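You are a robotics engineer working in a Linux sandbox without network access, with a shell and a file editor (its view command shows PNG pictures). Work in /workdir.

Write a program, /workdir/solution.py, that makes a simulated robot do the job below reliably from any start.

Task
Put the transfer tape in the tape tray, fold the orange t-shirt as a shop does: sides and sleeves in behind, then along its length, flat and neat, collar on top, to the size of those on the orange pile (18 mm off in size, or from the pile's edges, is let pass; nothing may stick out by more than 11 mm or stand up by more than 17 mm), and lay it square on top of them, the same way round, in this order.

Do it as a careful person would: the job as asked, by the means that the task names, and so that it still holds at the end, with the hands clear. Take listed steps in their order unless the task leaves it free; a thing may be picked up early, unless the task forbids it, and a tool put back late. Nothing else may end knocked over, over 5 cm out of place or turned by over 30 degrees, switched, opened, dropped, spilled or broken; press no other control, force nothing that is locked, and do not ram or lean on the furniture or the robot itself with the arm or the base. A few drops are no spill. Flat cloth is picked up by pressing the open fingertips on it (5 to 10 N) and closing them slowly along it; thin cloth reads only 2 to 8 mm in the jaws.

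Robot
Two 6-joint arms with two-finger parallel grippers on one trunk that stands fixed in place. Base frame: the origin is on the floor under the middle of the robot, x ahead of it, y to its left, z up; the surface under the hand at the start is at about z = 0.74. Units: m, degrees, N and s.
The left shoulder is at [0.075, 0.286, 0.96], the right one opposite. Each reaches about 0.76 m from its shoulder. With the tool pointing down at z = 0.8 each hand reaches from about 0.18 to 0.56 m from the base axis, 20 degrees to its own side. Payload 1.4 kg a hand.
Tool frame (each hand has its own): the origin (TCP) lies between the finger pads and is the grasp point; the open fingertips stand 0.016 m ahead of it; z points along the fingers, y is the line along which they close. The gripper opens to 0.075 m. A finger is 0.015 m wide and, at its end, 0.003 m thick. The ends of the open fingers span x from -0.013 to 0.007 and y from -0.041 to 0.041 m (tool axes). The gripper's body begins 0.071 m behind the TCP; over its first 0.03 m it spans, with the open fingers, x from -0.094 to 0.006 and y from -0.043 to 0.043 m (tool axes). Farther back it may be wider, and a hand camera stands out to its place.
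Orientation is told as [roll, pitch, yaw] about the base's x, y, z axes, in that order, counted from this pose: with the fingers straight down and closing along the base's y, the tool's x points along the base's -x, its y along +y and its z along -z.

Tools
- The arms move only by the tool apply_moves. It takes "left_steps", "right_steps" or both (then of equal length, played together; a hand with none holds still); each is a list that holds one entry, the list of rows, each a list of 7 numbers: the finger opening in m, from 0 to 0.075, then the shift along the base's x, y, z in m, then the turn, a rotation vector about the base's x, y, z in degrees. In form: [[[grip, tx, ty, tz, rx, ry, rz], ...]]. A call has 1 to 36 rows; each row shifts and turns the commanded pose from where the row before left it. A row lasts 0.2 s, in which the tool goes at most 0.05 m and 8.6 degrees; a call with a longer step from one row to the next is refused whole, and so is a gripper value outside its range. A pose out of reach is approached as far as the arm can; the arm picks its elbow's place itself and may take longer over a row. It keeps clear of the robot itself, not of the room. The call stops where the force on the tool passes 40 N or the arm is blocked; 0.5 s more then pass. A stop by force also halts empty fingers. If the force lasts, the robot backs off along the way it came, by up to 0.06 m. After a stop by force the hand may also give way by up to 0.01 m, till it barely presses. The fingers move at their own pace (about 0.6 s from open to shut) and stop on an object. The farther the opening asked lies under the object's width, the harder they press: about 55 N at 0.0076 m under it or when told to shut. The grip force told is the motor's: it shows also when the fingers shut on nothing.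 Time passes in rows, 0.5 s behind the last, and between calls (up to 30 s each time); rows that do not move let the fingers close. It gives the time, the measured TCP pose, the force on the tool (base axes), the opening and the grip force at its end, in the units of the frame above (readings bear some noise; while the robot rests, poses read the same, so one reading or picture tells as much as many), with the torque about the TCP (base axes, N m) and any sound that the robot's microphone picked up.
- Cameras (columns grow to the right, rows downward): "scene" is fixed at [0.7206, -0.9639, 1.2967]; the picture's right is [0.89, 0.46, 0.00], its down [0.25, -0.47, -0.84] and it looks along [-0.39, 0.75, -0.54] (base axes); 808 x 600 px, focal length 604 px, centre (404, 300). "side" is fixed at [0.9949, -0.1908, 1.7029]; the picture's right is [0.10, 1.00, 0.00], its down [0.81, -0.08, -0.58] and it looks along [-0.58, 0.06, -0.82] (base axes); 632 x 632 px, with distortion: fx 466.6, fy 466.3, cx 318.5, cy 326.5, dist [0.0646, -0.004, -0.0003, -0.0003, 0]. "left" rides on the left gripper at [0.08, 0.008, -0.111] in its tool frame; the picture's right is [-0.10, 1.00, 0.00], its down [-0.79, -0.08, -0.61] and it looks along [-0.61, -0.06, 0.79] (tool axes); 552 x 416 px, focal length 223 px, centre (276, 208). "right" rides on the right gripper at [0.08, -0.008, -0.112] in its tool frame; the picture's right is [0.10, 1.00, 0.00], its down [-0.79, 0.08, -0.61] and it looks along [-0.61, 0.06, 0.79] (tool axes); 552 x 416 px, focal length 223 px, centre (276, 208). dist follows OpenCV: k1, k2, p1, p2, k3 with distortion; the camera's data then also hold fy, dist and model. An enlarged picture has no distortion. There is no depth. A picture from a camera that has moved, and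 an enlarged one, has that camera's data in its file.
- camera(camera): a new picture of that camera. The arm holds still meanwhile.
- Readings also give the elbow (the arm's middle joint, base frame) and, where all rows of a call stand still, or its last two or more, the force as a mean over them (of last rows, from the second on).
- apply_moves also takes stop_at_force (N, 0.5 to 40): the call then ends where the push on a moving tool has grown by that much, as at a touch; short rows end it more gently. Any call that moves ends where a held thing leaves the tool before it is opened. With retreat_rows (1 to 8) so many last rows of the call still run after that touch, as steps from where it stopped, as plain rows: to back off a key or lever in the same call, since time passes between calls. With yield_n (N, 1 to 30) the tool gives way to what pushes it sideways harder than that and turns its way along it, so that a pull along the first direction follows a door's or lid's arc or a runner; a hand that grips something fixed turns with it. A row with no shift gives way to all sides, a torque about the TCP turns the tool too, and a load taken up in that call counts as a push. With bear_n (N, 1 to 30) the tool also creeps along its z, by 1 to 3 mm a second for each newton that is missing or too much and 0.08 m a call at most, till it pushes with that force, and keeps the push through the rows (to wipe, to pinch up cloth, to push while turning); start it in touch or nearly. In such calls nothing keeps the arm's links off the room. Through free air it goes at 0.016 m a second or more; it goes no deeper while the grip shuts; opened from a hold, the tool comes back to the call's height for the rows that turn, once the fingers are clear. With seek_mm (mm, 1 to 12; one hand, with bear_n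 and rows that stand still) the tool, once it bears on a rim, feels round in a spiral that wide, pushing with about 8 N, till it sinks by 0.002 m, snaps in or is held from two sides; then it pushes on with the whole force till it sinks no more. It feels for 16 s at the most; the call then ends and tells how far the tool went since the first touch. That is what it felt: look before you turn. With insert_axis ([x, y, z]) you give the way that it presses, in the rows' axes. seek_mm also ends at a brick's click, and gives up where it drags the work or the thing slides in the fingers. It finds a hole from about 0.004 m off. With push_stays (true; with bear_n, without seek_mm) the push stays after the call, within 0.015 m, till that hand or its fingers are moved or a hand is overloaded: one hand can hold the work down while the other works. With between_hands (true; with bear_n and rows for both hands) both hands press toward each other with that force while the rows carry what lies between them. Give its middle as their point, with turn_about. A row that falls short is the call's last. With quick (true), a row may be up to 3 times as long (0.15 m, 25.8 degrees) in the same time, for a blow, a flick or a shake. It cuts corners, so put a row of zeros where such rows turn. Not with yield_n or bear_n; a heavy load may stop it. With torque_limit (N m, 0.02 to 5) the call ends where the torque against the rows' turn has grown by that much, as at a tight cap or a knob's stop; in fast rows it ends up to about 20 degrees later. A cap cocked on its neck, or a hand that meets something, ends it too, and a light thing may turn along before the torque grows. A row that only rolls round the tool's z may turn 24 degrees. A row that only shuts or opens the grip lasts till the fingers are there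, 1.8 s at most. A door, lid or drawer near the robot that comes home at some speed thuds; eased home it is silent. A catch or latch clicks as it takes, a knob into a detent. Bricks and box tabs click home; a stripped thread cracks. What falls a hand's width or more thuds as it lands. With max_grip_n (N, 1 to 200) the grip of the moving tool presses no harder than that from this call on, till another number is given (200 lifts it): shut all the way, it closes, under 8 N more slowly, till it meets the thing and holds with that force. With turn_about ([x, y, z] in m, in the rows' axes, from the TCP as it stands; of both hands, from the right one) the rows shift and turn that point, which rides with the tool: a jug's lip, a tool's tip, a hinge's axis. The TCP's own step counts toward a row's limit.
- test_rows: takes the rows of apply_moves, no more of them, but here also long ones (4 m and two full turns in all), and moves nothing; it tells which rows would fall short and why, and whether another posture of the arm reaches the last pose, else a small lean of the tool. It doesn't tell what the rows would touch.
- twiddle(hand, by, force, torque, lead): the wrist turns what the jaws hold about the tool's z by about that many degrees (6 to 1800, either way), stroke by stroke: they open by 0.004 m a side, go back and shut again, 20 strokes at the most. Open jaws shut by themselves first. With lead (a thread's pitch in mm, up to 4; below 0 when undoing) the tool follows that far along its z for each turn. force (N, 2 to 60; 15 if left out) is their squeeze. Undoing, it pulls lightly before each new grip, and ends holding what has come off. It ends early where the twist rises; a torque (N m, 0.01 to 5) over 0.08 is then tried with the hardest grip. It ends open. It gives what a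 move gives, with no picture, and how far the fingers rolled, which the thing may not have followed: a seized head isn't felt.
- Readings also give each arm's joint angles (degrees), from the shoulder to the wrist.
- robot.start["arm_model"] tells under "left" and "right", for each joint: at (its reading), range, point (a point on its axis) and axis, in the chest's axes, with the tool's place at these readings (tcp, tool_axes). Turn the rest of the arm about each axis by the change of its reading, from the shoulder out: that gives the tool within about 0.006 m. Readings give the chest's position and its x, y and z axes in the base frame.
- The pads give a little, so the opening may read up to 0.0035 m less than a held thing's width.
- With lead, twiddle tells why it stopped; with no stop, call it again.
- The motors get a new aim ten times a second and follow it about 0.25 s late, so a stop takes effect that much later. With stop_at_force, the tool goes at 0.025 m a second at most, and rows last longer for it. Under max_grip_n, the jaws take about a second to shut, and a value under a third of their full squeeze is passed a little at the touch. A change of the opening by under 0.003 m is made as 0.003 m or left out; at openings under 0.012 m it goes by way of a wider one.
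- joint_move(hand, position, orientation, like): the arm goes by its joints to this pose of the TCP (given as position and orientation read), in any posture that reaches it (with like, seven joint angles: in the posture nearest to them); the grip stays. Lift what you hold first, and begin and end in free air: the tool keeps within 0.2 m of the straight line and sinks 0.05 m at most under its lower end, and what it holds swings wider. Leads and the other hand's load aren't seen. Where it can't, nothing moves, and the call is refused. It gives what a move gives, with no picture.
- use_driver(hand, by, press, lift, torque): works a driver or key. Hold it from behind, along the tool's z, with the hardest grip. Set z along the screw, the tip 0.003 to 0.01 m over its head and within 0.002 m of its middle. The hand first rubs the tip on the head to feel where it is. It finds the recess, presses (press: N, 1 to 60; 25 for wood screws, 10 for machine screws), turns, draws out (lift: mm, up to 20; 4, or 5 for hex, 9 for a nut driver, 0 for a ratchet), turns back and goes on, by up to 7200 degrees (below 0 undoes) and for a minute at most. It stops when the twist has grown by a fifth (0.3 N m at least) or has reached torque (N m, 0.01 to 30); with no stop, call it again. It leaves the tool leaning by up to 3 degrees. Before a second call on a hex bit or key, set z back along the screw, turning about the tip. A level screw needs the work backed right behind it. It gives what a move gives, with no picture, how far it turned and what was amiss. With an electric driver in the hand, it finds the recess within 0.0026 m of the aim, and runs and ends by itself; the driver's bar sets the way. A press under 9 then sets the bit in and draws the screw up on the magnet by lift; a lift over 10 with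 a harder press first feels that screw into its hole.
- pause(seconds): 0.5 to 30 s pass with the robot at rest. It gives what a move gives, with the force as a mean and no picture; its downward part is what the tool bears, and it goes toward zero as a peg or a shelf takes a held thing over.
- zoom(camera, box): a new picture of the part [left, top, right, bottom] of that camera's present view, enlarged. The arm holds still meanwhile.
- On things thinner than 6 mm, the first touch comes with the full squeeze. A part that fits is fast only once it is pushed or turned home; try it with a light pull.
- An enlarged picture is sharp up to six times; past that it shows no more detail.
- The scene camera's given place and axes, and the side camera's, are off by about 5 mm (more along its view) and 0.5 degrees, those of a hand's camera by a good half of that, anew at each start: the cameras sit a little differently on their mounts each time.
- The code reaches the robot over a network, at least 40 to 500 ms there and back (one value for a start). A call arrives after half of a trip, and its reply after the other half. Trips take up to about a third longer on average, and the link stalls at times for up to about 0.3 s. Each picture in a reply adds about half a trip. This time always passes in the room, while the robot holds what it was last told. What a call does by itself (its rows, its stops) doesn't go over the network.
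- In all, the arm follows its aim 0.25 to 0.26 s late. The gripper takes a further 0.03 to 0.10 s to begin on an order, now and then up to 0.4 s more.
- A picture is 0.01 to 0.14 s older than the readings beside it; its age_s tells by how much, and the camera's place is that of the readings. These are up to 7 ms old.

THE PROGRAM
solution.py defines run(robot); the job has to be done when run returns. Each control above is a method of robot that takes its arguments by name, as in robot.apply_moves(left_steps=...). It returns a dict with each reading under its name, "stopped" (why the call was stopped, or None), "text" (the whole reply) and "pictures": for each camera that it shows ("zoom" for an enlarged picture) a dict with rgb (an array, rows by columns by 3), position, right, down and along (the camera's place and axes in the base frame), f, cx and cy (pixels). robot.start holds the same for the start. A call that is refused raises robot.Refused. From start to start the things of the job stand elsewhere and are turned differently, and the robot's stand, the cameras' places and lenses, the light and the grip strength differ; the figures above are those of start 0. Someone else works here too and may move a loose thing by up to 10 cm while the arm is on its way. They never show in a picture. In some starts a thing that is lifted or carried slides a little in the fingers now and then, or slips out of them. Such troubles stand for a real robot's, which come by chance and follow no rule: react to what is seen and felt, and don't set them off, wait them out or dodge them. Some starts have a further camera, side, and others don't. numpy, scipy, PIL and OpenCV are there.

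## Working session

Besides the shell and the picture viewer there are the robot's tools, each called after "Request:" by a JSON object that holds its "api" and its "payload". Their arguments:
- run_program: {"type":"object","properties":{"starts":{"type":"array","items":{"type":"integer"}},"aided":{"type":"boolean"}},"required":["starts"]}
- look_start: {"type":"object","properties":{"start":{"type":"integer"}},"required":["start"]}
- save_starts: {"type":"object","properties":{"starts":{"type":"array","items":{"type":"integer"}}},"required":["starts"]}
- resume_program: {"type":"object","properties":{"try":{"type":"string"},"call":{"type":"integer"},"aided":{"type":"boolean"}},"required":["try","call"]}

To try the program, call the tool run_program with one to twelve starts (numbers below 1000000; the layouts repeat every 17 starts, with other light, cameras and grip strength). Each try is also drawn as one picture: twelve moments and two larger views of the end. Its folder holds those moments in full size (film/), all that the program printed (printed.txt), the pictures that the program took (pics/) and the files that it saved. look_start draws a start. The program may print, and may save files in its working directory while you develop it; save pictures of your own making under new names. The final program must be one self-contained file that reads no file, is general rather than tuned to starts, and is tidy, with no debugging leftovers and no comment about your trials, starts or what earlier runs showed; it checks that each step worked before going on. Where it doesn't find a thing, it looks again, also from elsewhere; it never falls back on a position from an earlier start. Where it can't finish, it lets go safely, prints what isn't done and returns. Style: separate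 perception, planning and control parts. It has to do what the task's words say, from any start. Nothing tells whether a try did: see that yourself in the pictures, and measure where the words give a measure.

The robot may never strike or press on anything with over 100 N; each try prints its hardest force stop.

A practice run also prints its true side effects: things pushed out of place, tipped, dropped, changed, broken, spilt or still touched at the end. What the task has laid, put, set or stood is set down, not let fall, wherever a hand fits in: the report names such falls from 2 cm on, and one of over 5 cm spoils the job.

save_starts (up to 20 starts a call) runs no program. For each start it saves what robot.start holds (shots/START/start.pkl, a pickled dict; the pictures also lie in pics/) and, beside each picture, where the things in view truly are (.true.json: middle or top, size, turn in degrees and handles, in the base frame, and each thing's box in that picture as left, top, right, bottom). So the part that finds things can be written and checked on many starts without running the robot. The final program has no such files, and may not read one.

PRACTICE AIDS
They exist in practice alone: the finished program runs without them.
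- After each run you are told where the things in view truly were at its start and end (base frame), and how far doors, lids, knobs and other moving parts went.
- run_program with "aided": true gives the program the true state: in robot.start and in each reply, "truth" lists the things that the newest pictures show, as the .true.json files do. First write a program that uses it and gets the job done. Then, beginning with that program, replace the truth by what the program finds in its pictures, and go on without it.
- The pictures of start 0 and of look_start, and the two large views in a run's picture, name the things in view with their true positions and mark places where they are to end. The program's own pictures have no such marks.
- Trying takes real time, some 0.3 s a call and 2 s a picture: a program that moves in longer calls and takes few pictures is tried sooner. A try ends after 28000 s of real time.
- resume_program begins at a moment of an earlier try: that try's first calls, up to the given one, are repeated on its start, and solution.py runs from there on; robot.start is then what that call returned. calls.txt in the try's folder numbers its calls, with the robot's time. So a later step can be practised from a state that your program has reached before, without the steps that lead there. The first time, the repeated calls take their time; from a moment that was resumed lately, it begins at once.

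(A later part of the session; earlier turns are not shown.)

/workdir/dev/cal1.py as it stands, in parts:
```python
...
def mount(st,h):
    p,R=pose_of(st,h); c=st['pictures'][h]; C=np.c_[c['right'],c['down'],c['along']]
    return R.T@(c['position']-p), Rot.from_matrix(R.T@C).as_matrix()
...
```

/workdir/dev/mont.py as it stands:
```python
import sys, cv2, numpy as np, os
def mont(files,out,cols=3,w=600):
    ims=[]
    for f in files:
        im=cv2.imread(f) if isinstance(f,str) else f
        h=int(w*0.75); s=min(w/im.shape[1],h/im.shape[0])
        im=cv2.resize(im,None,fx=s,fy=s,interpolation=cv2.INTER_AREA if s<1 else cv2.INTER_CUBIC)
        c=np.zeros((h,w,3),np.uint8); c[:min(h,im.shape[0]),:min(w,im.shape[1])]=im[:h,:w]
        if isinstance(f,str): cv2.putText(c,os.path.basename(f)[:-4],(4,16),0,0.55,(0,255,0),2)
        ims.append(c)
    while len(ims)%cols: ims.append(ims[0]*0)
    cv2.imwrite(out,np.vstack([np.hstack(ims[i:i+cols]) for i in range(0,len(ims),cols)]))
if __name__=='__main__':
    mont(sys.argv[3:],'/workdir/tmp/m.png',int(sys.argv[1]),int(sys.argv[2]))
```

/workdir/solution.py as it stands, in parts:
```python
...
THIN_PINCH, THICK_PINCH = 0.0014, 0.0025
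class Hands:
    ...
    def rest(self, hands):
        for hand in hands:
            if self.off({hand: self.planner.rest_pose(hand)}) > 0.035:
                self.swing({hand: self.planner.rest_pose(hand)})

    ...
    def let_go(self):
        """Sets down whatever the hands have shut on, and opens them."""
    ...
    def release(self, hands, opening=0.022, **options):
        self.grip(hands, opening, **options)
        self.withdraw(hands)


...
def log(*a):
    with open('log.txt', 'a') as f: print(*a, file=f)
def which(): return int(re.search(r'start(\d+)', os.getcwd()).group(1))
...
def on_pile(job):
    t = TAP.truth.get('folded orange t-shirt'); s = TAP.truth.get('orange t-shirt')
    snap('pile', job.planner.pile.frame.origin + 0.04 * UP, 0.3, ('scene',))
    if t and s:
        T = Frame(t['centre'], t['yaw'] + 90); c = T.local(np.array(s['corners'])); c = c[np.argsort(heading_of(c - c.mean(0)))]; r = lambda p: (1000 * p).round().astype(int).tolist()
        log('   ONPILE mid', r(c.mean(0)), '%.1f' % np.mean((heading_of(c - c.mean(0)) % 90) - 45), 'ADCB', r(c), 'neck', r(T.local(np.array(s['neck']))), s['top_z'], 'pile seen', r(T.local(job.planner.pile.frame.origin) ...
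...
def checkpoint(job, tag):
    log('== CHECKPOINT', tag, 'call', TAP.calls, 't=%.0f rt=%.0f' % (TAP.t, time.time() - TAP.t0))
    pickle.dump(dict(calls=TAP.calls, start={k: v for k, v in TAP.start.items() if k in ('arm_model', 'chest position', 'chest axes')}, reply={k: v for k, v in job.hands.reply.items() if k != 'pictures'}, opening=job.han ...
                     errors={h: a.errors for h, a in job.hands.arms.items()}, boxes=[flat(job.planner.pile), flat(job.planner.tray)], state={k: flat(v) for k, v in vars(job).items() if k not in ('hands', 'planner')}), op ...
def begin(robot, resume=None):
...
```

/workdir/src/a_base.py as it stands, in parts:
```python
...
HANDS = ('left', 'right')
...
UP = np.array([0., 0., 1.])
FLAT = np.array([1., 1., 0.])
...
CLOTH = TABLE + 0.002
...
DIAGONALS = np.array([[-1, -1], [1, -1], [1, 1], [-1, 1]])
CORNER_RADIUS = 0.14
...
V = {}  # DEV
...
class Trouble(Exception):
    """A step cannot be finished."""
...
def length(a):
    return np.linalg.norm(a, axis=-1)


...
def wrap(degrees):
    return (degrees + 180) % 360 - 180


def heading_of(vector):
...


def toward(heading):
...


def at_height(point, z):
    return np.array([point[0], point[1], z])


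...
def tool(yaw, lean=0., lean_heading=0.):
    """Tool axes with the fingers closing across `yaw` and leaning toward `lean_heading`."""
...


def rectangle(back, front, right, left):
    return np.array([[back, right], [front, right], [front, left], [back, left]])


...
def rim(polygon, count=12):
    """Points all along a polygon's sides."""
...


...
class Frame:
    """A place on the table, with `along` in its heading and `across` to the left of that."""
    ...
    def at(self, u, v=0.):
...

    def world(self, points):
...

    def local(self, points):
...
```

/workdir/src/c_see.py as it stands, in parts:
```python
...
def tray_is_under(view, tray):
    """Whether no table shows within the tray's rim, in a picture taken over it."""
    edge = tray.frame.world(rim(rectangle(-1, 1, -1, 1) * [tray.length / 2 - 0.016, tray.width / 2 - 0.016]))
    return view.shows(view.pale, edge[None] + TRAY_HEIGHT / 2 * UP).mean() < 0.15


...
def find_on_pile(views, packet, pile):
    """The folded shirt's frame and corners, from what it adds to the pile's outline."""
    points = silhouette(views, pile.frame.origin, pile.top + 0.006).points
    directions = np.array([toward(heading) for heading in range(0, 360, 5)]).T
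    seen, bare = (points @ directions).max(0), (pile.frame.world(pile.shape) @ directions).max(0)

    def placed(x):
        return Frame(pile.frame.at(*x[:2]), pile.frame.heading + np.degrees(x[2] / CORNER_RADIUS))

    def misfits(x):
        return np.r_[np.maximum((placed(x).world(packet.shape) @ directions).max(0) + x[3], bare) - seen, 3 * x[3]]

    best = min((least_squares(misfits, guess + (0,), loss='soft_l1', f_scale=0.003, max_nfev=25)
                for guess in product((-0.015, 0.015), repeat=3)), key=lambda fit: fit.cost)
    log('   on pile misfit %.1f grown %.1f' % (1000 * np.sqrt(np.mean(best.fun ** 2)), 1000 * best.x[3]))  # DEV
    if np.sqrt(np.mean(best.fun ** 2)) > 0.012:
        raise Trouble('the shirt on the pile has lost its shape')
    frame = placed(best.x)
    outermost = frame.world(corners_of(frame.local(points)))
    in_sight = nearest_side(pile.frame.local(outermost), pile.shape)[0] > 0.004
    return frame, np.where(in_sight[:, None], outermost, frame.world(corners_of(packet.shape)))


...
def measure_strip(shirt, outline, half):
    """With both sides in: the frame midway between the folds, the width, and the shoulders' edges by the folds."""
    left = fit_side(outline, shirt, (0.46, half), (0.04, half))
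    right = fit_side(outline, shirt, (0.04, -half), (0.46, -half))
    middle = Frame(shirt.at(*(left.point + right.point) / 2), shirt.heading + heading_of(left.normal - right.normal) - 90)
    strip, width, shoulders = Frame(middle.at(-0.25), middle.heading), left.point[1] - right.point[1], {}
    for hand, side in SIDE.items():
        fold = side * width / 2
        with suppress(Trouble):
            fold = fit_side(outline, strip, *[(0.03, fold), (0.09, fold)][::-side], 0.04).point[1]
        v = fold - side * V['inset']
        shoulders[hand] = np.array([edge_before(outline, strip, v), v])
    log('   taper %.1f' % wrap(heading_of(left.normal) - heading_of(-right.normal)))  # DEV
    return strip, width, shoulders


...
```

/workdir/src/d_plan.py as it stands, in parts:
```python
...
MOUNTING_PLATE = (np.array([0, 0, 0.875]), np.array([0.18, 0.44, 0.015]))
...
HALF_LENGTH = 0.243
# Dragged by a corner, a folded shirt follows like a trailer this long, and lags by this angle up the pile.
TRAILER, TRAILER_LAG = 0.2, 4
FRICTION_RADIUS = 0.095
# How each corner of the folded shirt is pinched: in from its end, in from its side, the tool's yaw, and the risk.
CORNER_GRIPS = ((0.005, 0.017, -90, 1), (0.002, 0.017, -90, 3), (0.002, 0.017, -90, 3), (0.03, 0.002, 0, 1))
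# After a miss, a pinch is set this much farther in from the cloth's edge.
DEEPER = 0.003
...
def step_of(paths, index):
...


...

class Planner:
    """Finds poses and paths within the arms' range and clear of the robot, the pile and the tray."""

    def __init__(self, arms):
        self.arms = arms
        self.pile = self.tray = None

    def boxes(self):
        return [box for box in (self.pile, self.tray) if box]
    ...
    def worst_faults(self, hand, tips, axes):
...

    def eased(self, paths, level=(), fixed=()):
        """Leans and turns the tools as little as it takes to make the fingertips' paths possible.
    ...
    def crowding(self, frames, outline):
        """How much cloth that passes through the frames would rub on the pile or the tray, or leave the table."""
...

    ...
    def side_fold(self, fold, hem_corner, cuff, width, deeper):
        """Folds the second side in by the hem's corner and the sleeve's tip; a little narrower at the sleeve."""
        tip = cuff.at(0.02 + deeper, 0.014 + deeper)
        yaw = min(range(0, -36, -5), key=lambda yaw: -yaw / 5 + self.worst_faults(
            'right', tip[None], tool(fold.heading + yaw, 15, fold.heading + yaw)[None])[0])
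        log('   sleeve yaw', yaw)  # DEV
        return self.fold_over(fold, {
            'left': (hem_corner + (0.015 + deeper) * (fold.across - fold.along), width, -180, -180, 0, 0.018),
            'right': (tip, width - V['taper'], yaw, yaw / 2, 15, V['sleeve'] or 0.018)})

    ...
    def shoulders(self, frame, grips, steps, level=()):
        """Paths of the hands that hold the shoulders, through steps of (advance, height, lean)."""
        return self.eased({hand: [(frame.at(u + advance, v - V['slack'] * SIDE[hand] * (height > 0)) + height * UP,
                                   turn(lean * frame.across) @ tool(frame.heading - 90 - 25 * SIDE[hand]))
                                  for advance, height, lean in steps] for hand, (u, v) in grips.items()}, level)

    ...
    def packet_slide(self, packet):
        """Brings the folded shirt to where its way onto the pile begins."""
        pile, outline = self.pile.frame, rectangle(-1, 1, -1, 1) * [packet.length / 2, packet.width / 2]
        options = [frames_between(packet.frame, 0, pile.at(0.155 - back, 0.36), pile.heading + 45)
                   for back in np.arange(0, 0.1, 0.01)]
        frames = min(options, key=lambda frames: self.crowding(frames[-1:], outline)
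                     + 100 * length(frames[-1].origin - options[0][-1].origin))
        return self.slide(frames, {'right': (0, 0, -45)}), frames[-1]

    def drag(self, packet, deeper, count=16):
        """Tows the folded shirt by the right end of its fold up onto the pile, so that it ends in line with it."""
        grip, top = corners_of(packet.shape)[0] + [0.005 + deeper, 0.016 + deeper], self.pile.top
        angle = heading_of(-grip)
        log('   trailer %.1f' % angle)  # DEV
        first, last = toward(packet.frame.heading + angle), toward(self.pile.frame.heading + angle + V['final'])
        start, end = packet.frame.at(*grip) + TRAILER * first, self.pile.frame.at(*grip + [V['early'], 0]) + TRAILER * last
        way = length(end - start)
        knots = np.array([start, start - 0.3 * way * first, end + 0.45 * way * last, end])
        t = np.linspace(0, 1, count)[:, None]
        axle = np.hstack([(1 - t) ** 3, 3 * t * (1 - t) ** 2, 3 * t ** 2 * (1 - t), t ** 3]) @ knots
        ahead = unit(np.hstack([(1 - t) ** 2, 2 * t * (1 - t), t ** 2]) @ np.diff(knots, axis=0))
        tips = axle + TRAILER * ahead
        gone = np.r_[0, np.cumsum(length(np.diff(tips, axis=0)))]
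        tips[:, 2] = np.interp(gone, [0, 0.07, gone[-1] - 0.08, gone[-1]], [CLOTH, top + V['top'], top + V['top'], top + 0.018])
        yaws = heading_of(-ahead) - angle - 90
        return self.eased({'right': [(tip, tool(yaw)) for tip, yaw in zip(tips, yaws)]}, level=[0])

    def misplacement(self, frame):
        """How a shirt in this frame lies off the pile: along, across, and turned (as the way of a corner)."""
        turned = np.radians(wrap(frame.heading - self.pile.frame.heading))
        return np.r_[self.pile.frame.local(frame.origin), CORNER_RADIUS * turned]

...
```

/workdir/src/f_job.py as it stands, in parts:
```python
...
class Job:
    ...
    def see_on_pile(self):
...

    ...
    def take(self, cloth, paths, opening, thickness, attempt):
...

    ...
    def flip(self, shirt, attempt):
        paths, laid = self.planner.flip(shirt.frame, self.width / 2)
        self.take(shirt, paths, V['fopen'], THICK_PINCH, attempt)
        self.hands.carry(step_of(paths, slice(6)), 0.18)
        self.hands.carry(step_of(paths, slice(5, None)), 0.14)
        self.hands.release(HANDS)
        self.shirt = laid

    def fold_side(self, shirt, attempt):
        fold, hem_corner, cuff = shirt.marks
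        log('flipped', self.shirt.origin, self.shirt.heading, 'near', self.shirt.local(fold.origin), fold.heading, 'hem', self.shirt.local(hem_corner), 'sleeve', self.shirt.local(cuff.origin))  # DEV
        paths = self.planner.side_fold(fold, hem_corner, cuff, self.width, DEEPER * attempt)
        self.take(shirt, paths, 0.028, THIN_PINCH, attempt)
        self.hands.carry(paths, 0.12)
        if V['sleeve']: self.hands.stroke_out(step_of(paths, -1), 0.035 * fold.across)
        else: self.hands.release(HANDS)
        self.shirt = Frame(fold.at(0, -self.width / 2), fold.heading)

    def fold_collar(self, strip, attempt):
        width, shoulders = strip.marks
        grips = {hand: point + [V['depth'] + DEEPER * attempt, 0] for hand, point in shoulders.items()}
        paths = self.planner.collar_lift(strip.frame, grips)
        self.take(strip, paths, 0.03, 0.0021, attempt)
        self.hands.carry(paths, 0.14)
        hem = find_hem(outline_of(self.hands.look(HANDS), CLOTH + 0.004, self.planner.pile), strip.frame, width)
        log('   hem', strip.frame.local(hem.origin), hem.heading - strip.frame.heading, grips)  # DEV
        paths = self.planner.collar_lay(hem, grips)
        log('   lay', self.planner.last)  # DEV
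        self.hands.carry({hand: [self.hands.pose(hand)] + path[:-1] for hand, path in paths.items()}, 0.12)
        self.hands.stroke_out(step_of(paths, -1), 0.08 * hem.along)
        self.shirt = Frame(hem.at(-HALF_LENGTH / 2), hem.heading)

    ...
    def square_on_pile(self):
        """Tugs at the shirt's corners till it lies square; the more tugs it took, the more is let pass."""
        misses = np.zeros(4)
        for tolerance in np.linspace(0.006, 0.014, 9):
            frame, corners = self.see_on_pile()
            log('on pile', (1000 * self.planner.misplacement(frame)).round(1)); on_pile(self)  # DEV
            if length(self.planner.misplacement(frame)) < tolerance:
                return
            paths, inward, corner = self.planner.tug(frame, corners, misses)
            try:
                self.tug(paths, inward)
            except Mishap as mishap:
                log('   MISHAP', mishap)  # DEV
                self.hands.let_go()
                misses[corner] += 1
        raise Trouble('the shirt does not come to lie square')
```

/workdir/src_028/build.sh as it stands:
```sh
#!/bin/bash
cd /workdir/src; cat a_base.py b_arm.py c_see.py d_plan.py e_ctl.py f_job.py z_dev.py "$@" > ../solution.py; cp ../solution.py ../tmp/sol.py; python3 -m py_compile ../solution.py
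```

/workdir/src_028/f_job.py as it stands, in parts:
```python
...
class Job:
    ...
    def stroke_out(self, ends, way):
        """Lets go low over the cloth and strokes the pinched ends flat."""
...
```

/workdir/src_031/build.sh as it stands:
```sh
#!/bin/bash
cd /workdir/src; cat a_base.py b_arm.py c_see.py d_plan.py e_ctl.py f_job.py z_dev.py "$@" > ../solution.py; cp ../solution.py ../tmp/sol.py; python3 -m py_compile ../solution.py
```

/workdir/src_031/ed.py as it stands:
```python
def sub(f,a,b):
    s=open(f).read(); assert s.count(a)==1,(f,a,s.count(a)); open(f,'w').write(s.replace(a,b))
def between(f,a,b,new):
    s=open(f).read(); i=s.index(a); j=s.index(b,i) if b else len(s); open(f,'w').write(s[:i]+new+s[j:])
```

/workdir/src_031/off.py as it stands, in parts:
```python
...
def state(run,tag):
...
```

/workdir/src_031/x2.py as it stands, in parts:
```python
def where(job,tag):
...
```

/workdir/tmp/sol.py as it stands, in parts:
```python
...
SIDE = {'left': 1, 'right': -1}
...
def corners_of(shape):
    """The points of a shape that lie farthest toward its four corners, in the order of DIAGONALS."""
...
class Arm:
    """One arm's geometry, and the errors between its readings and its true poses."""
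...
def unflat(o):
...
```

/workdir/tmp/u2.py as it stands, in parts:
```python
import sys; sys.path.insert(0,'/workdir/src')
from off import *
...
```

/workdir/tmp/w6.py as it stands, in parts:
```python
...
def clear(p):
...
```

```bash
cd /workdir; for d in runs/043_*; do echo "${d##*start} $(awk '/^flipped/{f=1} /CHECKPOINT fold_second/{f=0} f&&/yaw|bear|shut|lift|carried/' $d/log.txt | sed -E 's/ +/ /g; s/\[[^]]*\] (\[[^]]*\])/\1/' | tr '\n' '|' | cut -c1-420)"; done
```

```text
348  sleeve yaw -5| bear [ 1. -0. 1.]| shut [1.6 0.5 0.9] [0.0022, 0.002]| lift [-2.7 -2. 7. ] [0.0022, 0.002]| carried [6.2 1.6 8.4] [0.0022, 0.002]|
349  sleeve yaw -5| bear [1.8 0.3 0.2]| shut [2.2 0.9 0.4] [0.0022, 0.0012]| lift [-3.4 -1.8 4.7] [0.0022, 0.0012]| sleeve yaw 0| bear [0.7 0.8 0.4]| shut [0.5 1.3 0.5] [0.0032, 0.0024]| lift [-4.8 -2.1 4.7] [0.0032, 0.0024]| carried [ 6.3 1.2 11. ] [0.0032, 0.0024]|
350  sleeve yaw 0| bear [ 0.7 -0.4 -7.4]| shut [ 0.3 -1. -7.5] [0.0023, 0.0]| lift [-4.5 -3.6 3.8] [0.0023, 0.0]| sleeve yaw 0| bear [ 1. 0.7 -7.8]| shut [ 0.9 0.2 -7.4] [0.0038, 0.0027]| lift [-3.5 -1.3 6.2] [0.0038, 0.0027]| carried [5.6 3.1 7.7] [0.0038, 0.0027]|
351  sleeve yaw 0| bear [1.1 0.3 2.3]| shut [2.9 1.2 2.4] [0.0032, 0.0016]| lift [-1.8 -0.9 7.2] [0.0029, 0.0016]| carried [7. 0.6 7.3] [0.0029, 0.0015]|
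352  sleeve yaw 0| bear [1.1 0. 1.4]| shut [1.4 0.2 1.3] [0.0026, 0.0016]| lift [-3.9 -0.8 5.8] [0.0026, 0.0016]| carried [7.6 0.9 7.7] [0.0026, 0.0016]|
353  sleeve yaw 0| bear [0.9 0.6 1.7]| shut [1.4 0.7 1.9] [0.0023, 0.0023]| lift [-2.6 -1.3 7.5] [0.0023, 0.0023]| carried [6.3 0.2 7.2] [0.0023, 0.0021]|
354  sleeve yaw 0| bear [3.7 1.7 4.3]| shut [4.3 2.9 3.9] [0.003, 0.0]| lift [-3.3 -2.2 6.9] [0.003, 0.0]| sleeve yaw 0| bear [4.7 3.5 4.7]| shut [5.8 6.1 3.9] [0.0035, 0.0022]| lift [-2.2 1.4 7.1] [0.0035, 0.0022]| carried [ 6.3 -0.2 7.1] [0.0035, 0.0022]|
355  sleeve yaw 0| bear [ 0.2 -0.3 1.1]| shut [1. 0.1 1.3] [0.0019, 0.0019]| lift [-4.9 -2.7 6.4] [0.0019, 0.0019]| carried [9.5 1.9 7.9] [0.0019, 0.0019]|
356  sleeve yaw 0| bear [ 1.3 1.4 -0.2]| shut [2.8 0.7 0.1] [0.0029, 0.0019]| lift [-4.1 -1.8 6.1] [0.0029, 0.0019]| carried [3.5 4.1 6.9] [0.0029, 0.0019]|
357  sleeve yaw 0| bear [ 0.4 -0.4 0. ]| shut [ 3. -1.5 0.1] [0.0026, 0.0022]| lift [-3.5 -2.9 4.8] [0.0025, 0.0022]| carried [4.7 2.5 8. ] [0.0025, 0.0021]|
360  sleeve yaw 0| bear [1.6 1.2 1.2]| shut [2.7 1.5 1.1] [0.0024, 0.001]| lift [-3.4 -1. 5.3] [0.0024, 0.001]| sleeve yaw 0| bear [ 0.7 -0.7 1.5]| shut [ 2.1 -0.2 1.6] [0.0031, 0.0034]| lift [-2.9 -2.3 5.4] [0.0027, 0.0034]| carried [6.6 2.1 8.9] [0.0027, 0.0034]|
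361  sleeve yaw 0| bear [1.6 0.2 2.2]| shut [ 1.8 -0.1 2.2] [0.0024, 0.0]| lift [-2.5 -2. 7.1] [0.0024, 0.0]| sleeve yaw 0| bear [ 0.8 -0.5 2.8]| shut [ 1.1 -0.4 2.6] [0.003, 0.0026]| lift [-3.2 -2.3 5.7] [0.0029, 0.0024]| carried [ 7.6 -0.4 7.4] [0.0029, 0.0024]|
```

```bash
cd /workdir; cp -r src src_043; cd src; python3 - <<'E'
from ed import *
sub('d_plan.py','''# Dragged by a corner, a folded shirt follows like a trailer this long, and lags by this angle up the pile.
TRAILER, TRAILER_LAG = 0.2, 4
FRICTION_RADIUS = 0.095
# How each corner of the folded shirt is pinched: in from its end, in from its side, the tool's yaw, and the risk.
CORNER_GRIPS = ((0.005, 0.017, -90, 1), (0.002, 0.017, -90, 3), (0.002, 0.017, -90, 3), (0.03, 0.002, 0, 1))
''','''# Towed by a corner, a folded shirt follows like a trailer this long, askew by these angles on the table and the pile.
TRAILER, SKEW_ON_TABLE, SKEW_ON_PILE = 0.2, 38, 43
FRICTION_RADIUS = 0.095
# How a folded shirt is tugged at a corner: how far in the fingers pinch, how far off the diagonal they may pull,
# what the cloth takes up of the pull (along and across the shirt), and how likely the layers are to shift.
Corner = namedtuple('Corner', 'inset cone slack risk')
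FOLD_CORNER = Corner((0.005, 0.017), 50, (-0.001, -0.001), 1)
HEM_CORNER = Corner((0.002, 0.017), 10, (-0.004, 0.004), 2)
CORNERS = (FOLD_CORNER, HEM_CORNER, HEM_CORNER, FOLD_CORNER)
''')
sub('d_plan.py','''        angle = heading_of(-grip)
        log('   trailer %.1f' % angle)  # DEV
        first, last = toward(packet.frame.heading + angle), toward(self.pile.frame.heading + angle + V['final'])
        start, end = packet.frame.at(*grip) + TRAILER * first, self.pile.frame.at(*grip + [V['early'], 0]) + TRAILER * last
''','''        log('   trailer %.1f' % heading_of(-grip))  # DEV
        goal = self.berth(packet)
        first, last = toward(packet.frame.heading + SKEW_ON_TABLE), toward(goal.heading + SKEW_ON_PILE)
        start, end = packet.frame.at(*grip) + TRAILER * first, goal.at(*grip + [0.004, 0]) + TRAILER * last
''')
sub('d_plan.py','''        tips[:, 2] = np.interp(gone, [0, 0.07, gone[-1] - 0.08, gone[-1]], [CLOTH, top + V['top'], top + V['top'], top + 0.018])
        yaws = heading_of(-ahead) - angle - 90
''','''        tips[:, 2] = np.interp(gone, [0, 0.07, gone[-1] - 0.08, gone[-1]], [CLOTH, top + 0.06, top + 0.06, top + 0.018])
        yaws = heading_of(-ahead) - SKEW_ON_TABLE - 90
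''')
sub('d_plan.py','''    def drag(self, packet, deeper, count=16):''','''    def berth(self, packet):
        """Where the folded shirt belongs: on the pile, a little way out where its fold would touch the robot's mount."""
        pile = self.pile.frame
        return Frame(pile.at(np.clip(under_mount(pile, packet.shape) - 0.004, 0, 0.008)), pile.heading)

    def drag(self, packet, deeper, count=16):''')
sub('d_plan.py','''class Planner:''','''def under_mount(frame, shape):
    """How far a shape reaches in under the plate that the arms stand on."""
    points, (front, side, _) = frame.world(rim(shape)), MOUNTING_PLATE[1]
    return (front - points[np.abs(points[:, 1]) < side, 0]).max(initial=0)


class Planner:''')
between('d_plan.py','    def misplacement(self',None,'''    def deviation(self, packet):
        """How far the edges of the shirt on the pile lie from where they belong."""
        outline = footprint(self.pile)
        return max(np.abs(self.berth(packet).local(packet.frame.world(outline)) - outline).max(),
                   under_mount(packet.frame, packet.shape))

    def tug(self, packet, corners, misses):
        """The largest of the outward pulls at corners that together square the shirt on the pile, or None.

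        A corner is left alone where it is out of reach, and is shunned after misses at it.
        """
        frame, goal, yaw = packet.frame, self.berth(packet), packet.frame.heading - 90
        leaning = np.array([tool(yaw, lean, yaw) for lean in (0, -15, 15, -25, 25)])
        grips, pulls, effects = {}, [], []
        for index, (corner, kind, diagonal) in enumerate(zip(corners, CORNERS, DIAGONALS)):
            inset = np.add(kind.inset, DEEPER * misses[index])
            tip = at_height(corner - inset * diagonal @ frame.axes, self.pile.top + 0.012)
            awkward = self.worst_faults('right', np.tile(tip, (5, 1)), leaning) + 0.1 * np.arange(5)
            log('   corner', index, tip, awkward.min().round(1))  # DEV
            if awkward.min() > 6:
                continue
            grips[index], lever = (tip, leaning[awkward.argmin()]), (tip - frame.origin) * FLAT
            for angle in range(-kind.cone, kind.cone + 1, 10):
                shift = toward(heading_of(lever) + angle)
                spin = np.cross(lever, shift) / FRICTION_RADIUS ** 2
                pulls.append(np.outer(np.arange(4) == index, shift + np.cross(spin, lever)))
                effort = 0.1 * (kind.risk + misses[index] + awkward.min() / 2) * length(pulls[-1][index])
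                effects.append([*goal.axes @ shift, CORNER_RADIUS * spin[2], effort])
        if not grips:
            return None
        wanted = [*-goal.local(frame.origin), CORNER_RADIUS * np.radians(wrap(goal.heading - frame.heading)), 0]
        ways = np.tensordot(nnls(np.transpose(effects), wanted)[0], pulls, 1)
        best = length(ways).argmax()
        log('   tug at', best, goal.local(grips.get(best, [UP])[0]), 'by', (1000 * ways @ goal.axes.T).round().astype(int).tolist())  # DEV
        if length(ways[best]) < 0.005:
            return None
        (tip, axes), inward = grips[best], -DIAGONALS[best, 0] * frame.along
        end = tip + ways[best] + CORNERS[best].slack * DIAGONALS[best] @ frame.axes
        path = [tip, tip + 0.014 * UP + 0.008 * inward, end + 0.014 * UP, end + 0.006 * UP]
        return self.eased({'right': [(point, axes) for point in path]}, level=range(len(path))), inward, best

''')
sub('d_plan.py','''        pile, outline = self.pile.frame, rectangle(-1, 1, -1, 1) * [packet.length / 2, packet.width / 2]
''','''        pile = self.pile.frame
''')
sub('d_plan.py','self.crowding(frames[-1:], outline)','self.crowding(frames[-1:], footprint(packet))')
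sub('a_base.py','''def rectangle(back, front, right, left):
    return np.array([[back, right], [front, right], [front, left], [back, left]])
''','''def footprint(box, inset=0.):
    return DIAGONALS * [box.length / 2 - inset, box.width / 2 - inset]
''')
sub('c_see.py','rim(rectangle(-1, 1, -1, 1) * [tray.length / 2 - 0.016, tray.width / 2 - 0.016])','rim(footprint(tray, 0.016))')
sub('c_see.py','''    """The folded shirt's frame and corners, from what it adds to the pile's outline."""''','''    """The folded shirt on the pile and its corners, from what it adds to the pile's outline."""''')
sub('c_see.py','''    return frame, np.where(in_sight''','''    return packet._replace(frame=frame), np.where(in_sight''')
between('f_job.py','        misses = np.zeros(4)',None,'''        misses = np.zeros(4)
        for tolerance in np.linspace(0.009, 0.014, 7):
            packet, corners = self.see_on_pile()
            deviation = self.planner.deviation(packet)
            log('on pile', np.r_[1000 * self.planner.berth(packet).local(packet.frame.origin), wrap(packet.frame.heading - self.planner.pile.frame.heading), 1000 * deviation].round(1)); on_pile(self)  # DEV
            plan = deviation > tolerance and tolerance < 0.014 and self.planner.tug(packet, corners, misses)
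            if not plan:
                break
            paths, inward, corner = plan
            try:
                self.tug(paths, inward)
            except Mishap as mishap:
                log('   MISHAP', mishap)  # DEV
                self.hands.let_go()
                misses[corner] += 1
        if deviation > 0.018:
            raise Trouble('the shirt does not come to lie square')


''')
sub('d_plan.py','tip = cuff.at(0.02 + deeper, 0.014 + deeper)','tip = cuff.at(0.023 + deeper, 0.017 + deeper)')
sub('d_plan.py',"width - V['taper'], yaw, yaw / 2, 15, V['sleeve'] or 0.018)","width - 0.005, yaw, yaw / 2, 15, 0.027)")
sub('f_job.py','self.take(shirt, paths, 0.028, THIN_PINCH, attempt)','self.take(shirt, paths, 0.03, THIN_PINCH, attempt)')
sub('f_job.py','''        if V['sleeve']: self.hands.stroke_out(step_of(paths, -1), 0.035 * fold.across)
        else: self.hands.release(HANDS)
''','''        self.hands.stroke_out(step_of(paths, -1), 0.035 * fold.across)
''')
sub('f_job.py',"V['fopen']",'0.034')
sub('f_job.py',"V['depth']",'0.02')
sub('c_see.py',"V['inset']",'0.018')
sub('d_plan.py',"V['slack']",'0.003')
E
cat > x1.py <<'E'
def variants(k):
    V.update(less=0.002,short=0.042,high=0.031); log(V)
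def main(robot):
    job = begin(robot); variants(which()%12); hands = job.hands
    for step in ('survey', 'put_tape_away', 'fold_first_side', 'fold_second_side', 'fold_in_half','lay_on_pile','square_on_pile'):
        getattr(job, step)(); checkpoint(job, step)
    job.hands.rest(HANDS)
E
./build.sh x1.py; grep -n "rectangle\|misplacement\|V\[" ../solution.py; cat off.py | head -50
```

```text
957:        return self.shoulders(hem, {hand: (-u - V['short'], v) for hand, (u, v) in grips.items()},
959:                               (0, V['high'] + 0.006, 20), (0, V['high'], 20)])
1360:        return self.planner.pile.width - V['less']
import sys, glob; sys.path.insert(0,'/workdir/tmp'); sys.path.insert(0,'/workdir/dev')
from sol import *
import sol
sol.log=print
from mont import mont
def load(run, state=None):
    seen=pickle.load(open(f'/workdir/runs/{run}/seen.pkl','rb'))
    arms={h:Arm(np.array([0.06,0.3*SIDE[h],0.96])) for h in HANDS}; views=[]
    for call,h,pic,reading,gap,tr,*e in seen:
        if e: arms[h].errors=e[0]
        pic['rgb']=cv2.imdecode(pic['rgb'],1); v=View(pic,arms[h],reading,gap); v.rgb=pic['rgb']; v.hand=h; v.call=call; v.truth=tr; views.append(v)
    if state:
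        st=pickle.load(open(state if '/' in state else f'/workdir/runs/{run}/state_{state}.pkl','rb'))
        for h in HANDS: arms[h].errors=st['errors'][h]
    return arms,views
def true_shirt(t):
    c=np.array(t['own_corners']); n=np.array(t['neck']); hem=c[np.argsort(-length(c-n))[:2]].mean(0)
    return Frame(n,heading_of(hem-n))
def overlay(v,polys=(),z=CLOTH,edges=True):
    im=v.rgb[:,:,::-1].copy()
    if edges:
        for p in v.edge: cv2.circle(im,tuple(int(x) for x in p),1,(255,0,0),-1)
    for P in polys:
        P=np.vstack([np.linspace(a,b,20) for a,b in zip(P,np.roll(P,-1,0))]); px=v.pixels(P)
        for a,b in zip(px,px[1:]):
            if a[0]!=-99 and b[0]!=-99: cv2.line(im,tuple(int(x*4-2) for x in a),tuple(int(x*4-2) for x in b),(0,255,0),1,cv2.LINE_AA,2)
    return im
def ortho(views,frame,box,z=0.75,cell=0.0009):
    """best-view mosaic, u to the right, v up"""
    G=np.dstack(np.meshgrid(np.arange(box[0],box[1],cell),np.arange(box[3],box[2],-cell))); P=frame.world(G); P[...,2]=z
    out=np.zeros(P.shape,np.uint8); best=np.full(P.shape[:2],9.)
    for v in views:
        px=v.pixels(P); im=sample(v.rgb[:,:,::-1].copy(),px); c=v.camera()[0]
        bad=cv2.dilate((sample(v.dark.astype(np.float32),px,1.)>0.5).astype(np.uint8)&(px[...,1]>165),np.ones((9,9)))>0
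        bad|=(px.min(-1)<2)|(px[...,0]>550)|(px[...,1]>414)
        d=length(P-c)**2/(c[2]-z)+bad*3
        m=d<best; out[m]=im[m]; best[m]=d[m]
    return out
def state(run,tag):
    st=pickle.load(open(f'/workdir/runs/{run}/state_{tag}.pkl','rb')); st['state']={k:unflat(v) for k,v in st['state'].items()}; st['pile']=unflat(st['boxes'][0]); return st
def label(im,t): cv2.putText(im,str(t),(4,18),0,0.6,(0,160,0),2); return im
def grid(ims,cols,out='/workdir/tmp/m.png'):
    H=max(i.shape[0] for i in ims); W=max(i.shape[1] for i in ims)
    ims=[np.pad(i,((0,H-i.shape[0]),(0,W-i.shape[1]),(0,0))) for i in ims]
    while len(ims)%cols: ims.append(ims[0]*0)
    cv2.imwrite(out,np.vstack([np.hstack(ims[i:i+cols]) for i in range(0,len(ims),cols)]))
```

```bash
cd /workdir; cat > tmp/v1.py <<'E'
import sys; sys.path.insert(0,'/workdir/src')
from off import *
out=[]
sol.log=lambda *a: out.append(a)
for s in (348,349,350,351,352,353,354,355,356,357,360,361):
    st=state(f'043_start{s}','lay_on_pile'); arms={h:Arm(np.array([0.06,0.3*SIDE[h],0.96])) for h in HANDS}
    for h in HANDS: arms[h].errors=st['errors'][h]
    P=Planner(arms); P.pile=st['pile']; P.tray=unflat(st['boxes'][1]); pk=st['state']['packet']; g=P.berth(pk); line=[]
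    for u,v,t in ((8,-12,-6),(-8,12,6),(12,0,0),(-12,0,0),(0,12,0),(0,-12,0)):
        p=pk._replace(frame=Frame(g.at(u/1000,v/1000),g.heading+t)); out.clear()
        r=P.tug(p,p.frame.world(corners_of(p.shape)),np.zeros(4))
        line.append('%d%s f%.0f'%(out[-1][1],str(out[-1][-1][out[-1][1]]).replace(' ',''),P.last[0]))
    print(s,s%17,'shift %.0f'%(1000*P.pile.frame.local(g.origin)[0]),'awk',[float(o[-1]) for o in out[:4]],*line)
E
python3 tmp/v1.py
```

```text
348 8 shift 0 awk [0.0, 0.0, 0.0, 20.5] 2[17,28] f0 1[10,-16] f0 0[-18,-5] f0 1[6,-4] f0 0[-4,-8] f0 2[7,14] f0
349 9 shift 0 awk [9.0, 0.0, 0.0, 3.7] 3[-21,-1] f1 1[10,-15] f0 3[-6,4] f0 2[6,4] f0 1[4,-7] f0 2[4,7] f0
350 10 shift 3 awk [0.1, 0.0, 0.0, 18.5] 2[18,25] f0 1[10,-16] f0 0[-17,-5] f0 2[6,4] f0 0[-4,-8] f0 2[7,13] f0
351 11 shift 8 awk [0.1, 0.0, 0.0, 20.5] 2[16,26] f0 1[10,-16] f0 0[-17,-5] f0 2[6,4] f0 0[-3,-8] f0 2[6,13] f0
352 12 shift 0 awk [0.0, 0.9, 0.0, 0.0] 3[-22,-2] f0 1[11,-16] f0 0[-7,-1] f0 1[6,-4] f0 0[-4,-8] f0 3[-4,8] f0
353 13 shift 0 awk [0.0, 5.7, 0.0, 0.0] 3[-21,-2] f0 1[11,-16] f0 3[-6,4] f0 1[6,-4] f0 0[-4,-8] f0 3[-4,8] f0
354 14 shift 8 awk [0.0, 0.0, 0.0, 18.8] 2[16,26] f0 1[10,-16] f0 0[-17,-6] f0 1[6,-4] f0 0[-3,-8] f0 2[6,13] f0
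355 15 shift 0 awk [0.0, 0.4, 0.0, 0.0] 3[-22,-1] f0 1[10,-17] f0 0[-6,-4] f0 2[6,4] f0 0[-4,-8] f0 3[-4,8] f0
356 16 shift 8 awk [0.1, 0.0, 0.0, 20.5] 2[17,26] f0 1[10,-16] f0 0[-17,-5] f0 2[6,4] f0 0[-4,-8] f0 2[7,13] f0
357 0 shift 0 awk [0.0, 0.2, 0.0, 0.1] 3[-22,-2] f0 1[11,-16] f0 3[-6,4] f0 1[6,-4] f0 0[-4,-9] f0 3[-4,8] f0
360 3 shift 0 awk [0.1, 0.0, 0.0, 20.5] 2[17,28] f0 1[10,-16] f0 0[-18,-5] f0 1[6,-4] f0 0[-4,-8] f0 2[6,14] f0
361 4 shift 0 awk [0.0, 0.4, 0.0, 0.0] 3[-22,-2] f0 1[11,-16] f0 3[-6,4] f0 1[6,-4] f0 0[-4,-8] f0 3[-4,8] f0
```

```bash
cd /workdir/src; python3 - <<'E'
from ed import *
sub('d_plan.py','''        leaning = np.array([tool(yaw, lean, yaw) for lean in (0, -15, 15, -25, 25)])
''','''        leans = np.arange(-35, 26, 5)
        leaning = np.array([tool(yaw, lean, yaw) for lean in leans])
''')
sub('d_plan.py','''np.tile(tip, (5, 1)), leaning) + 0.1 * np.arange(5)''','''np.tile(tip, (len(leans), 1)), leaning) + np.abs(leans) / 60''')
sub('d_plan.py','awkward.min() > 6','awkward.min() > 10')
E
./build.sh x1.py; cd ..; python3 tmp/v1.py | sed -n '2p;6p'
```

```text
349 9 shift 0 awk [3.1, 0.0, 0.0, 3.7] 3[-22,-2] f1 1[10,-16] f0 3[-6,4] f0 2[6,4] f0 1[4,-7] f0 2[4,7] f0
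353 13 shift 0 awk [0.0, 5.7, 0.0, 0.0] 3[-21,-2] f0 1[11,-16] f0 3[-6,4] f0 1[6,-4] f0 0[-4,-8] f0 3[-4,8] f0
```

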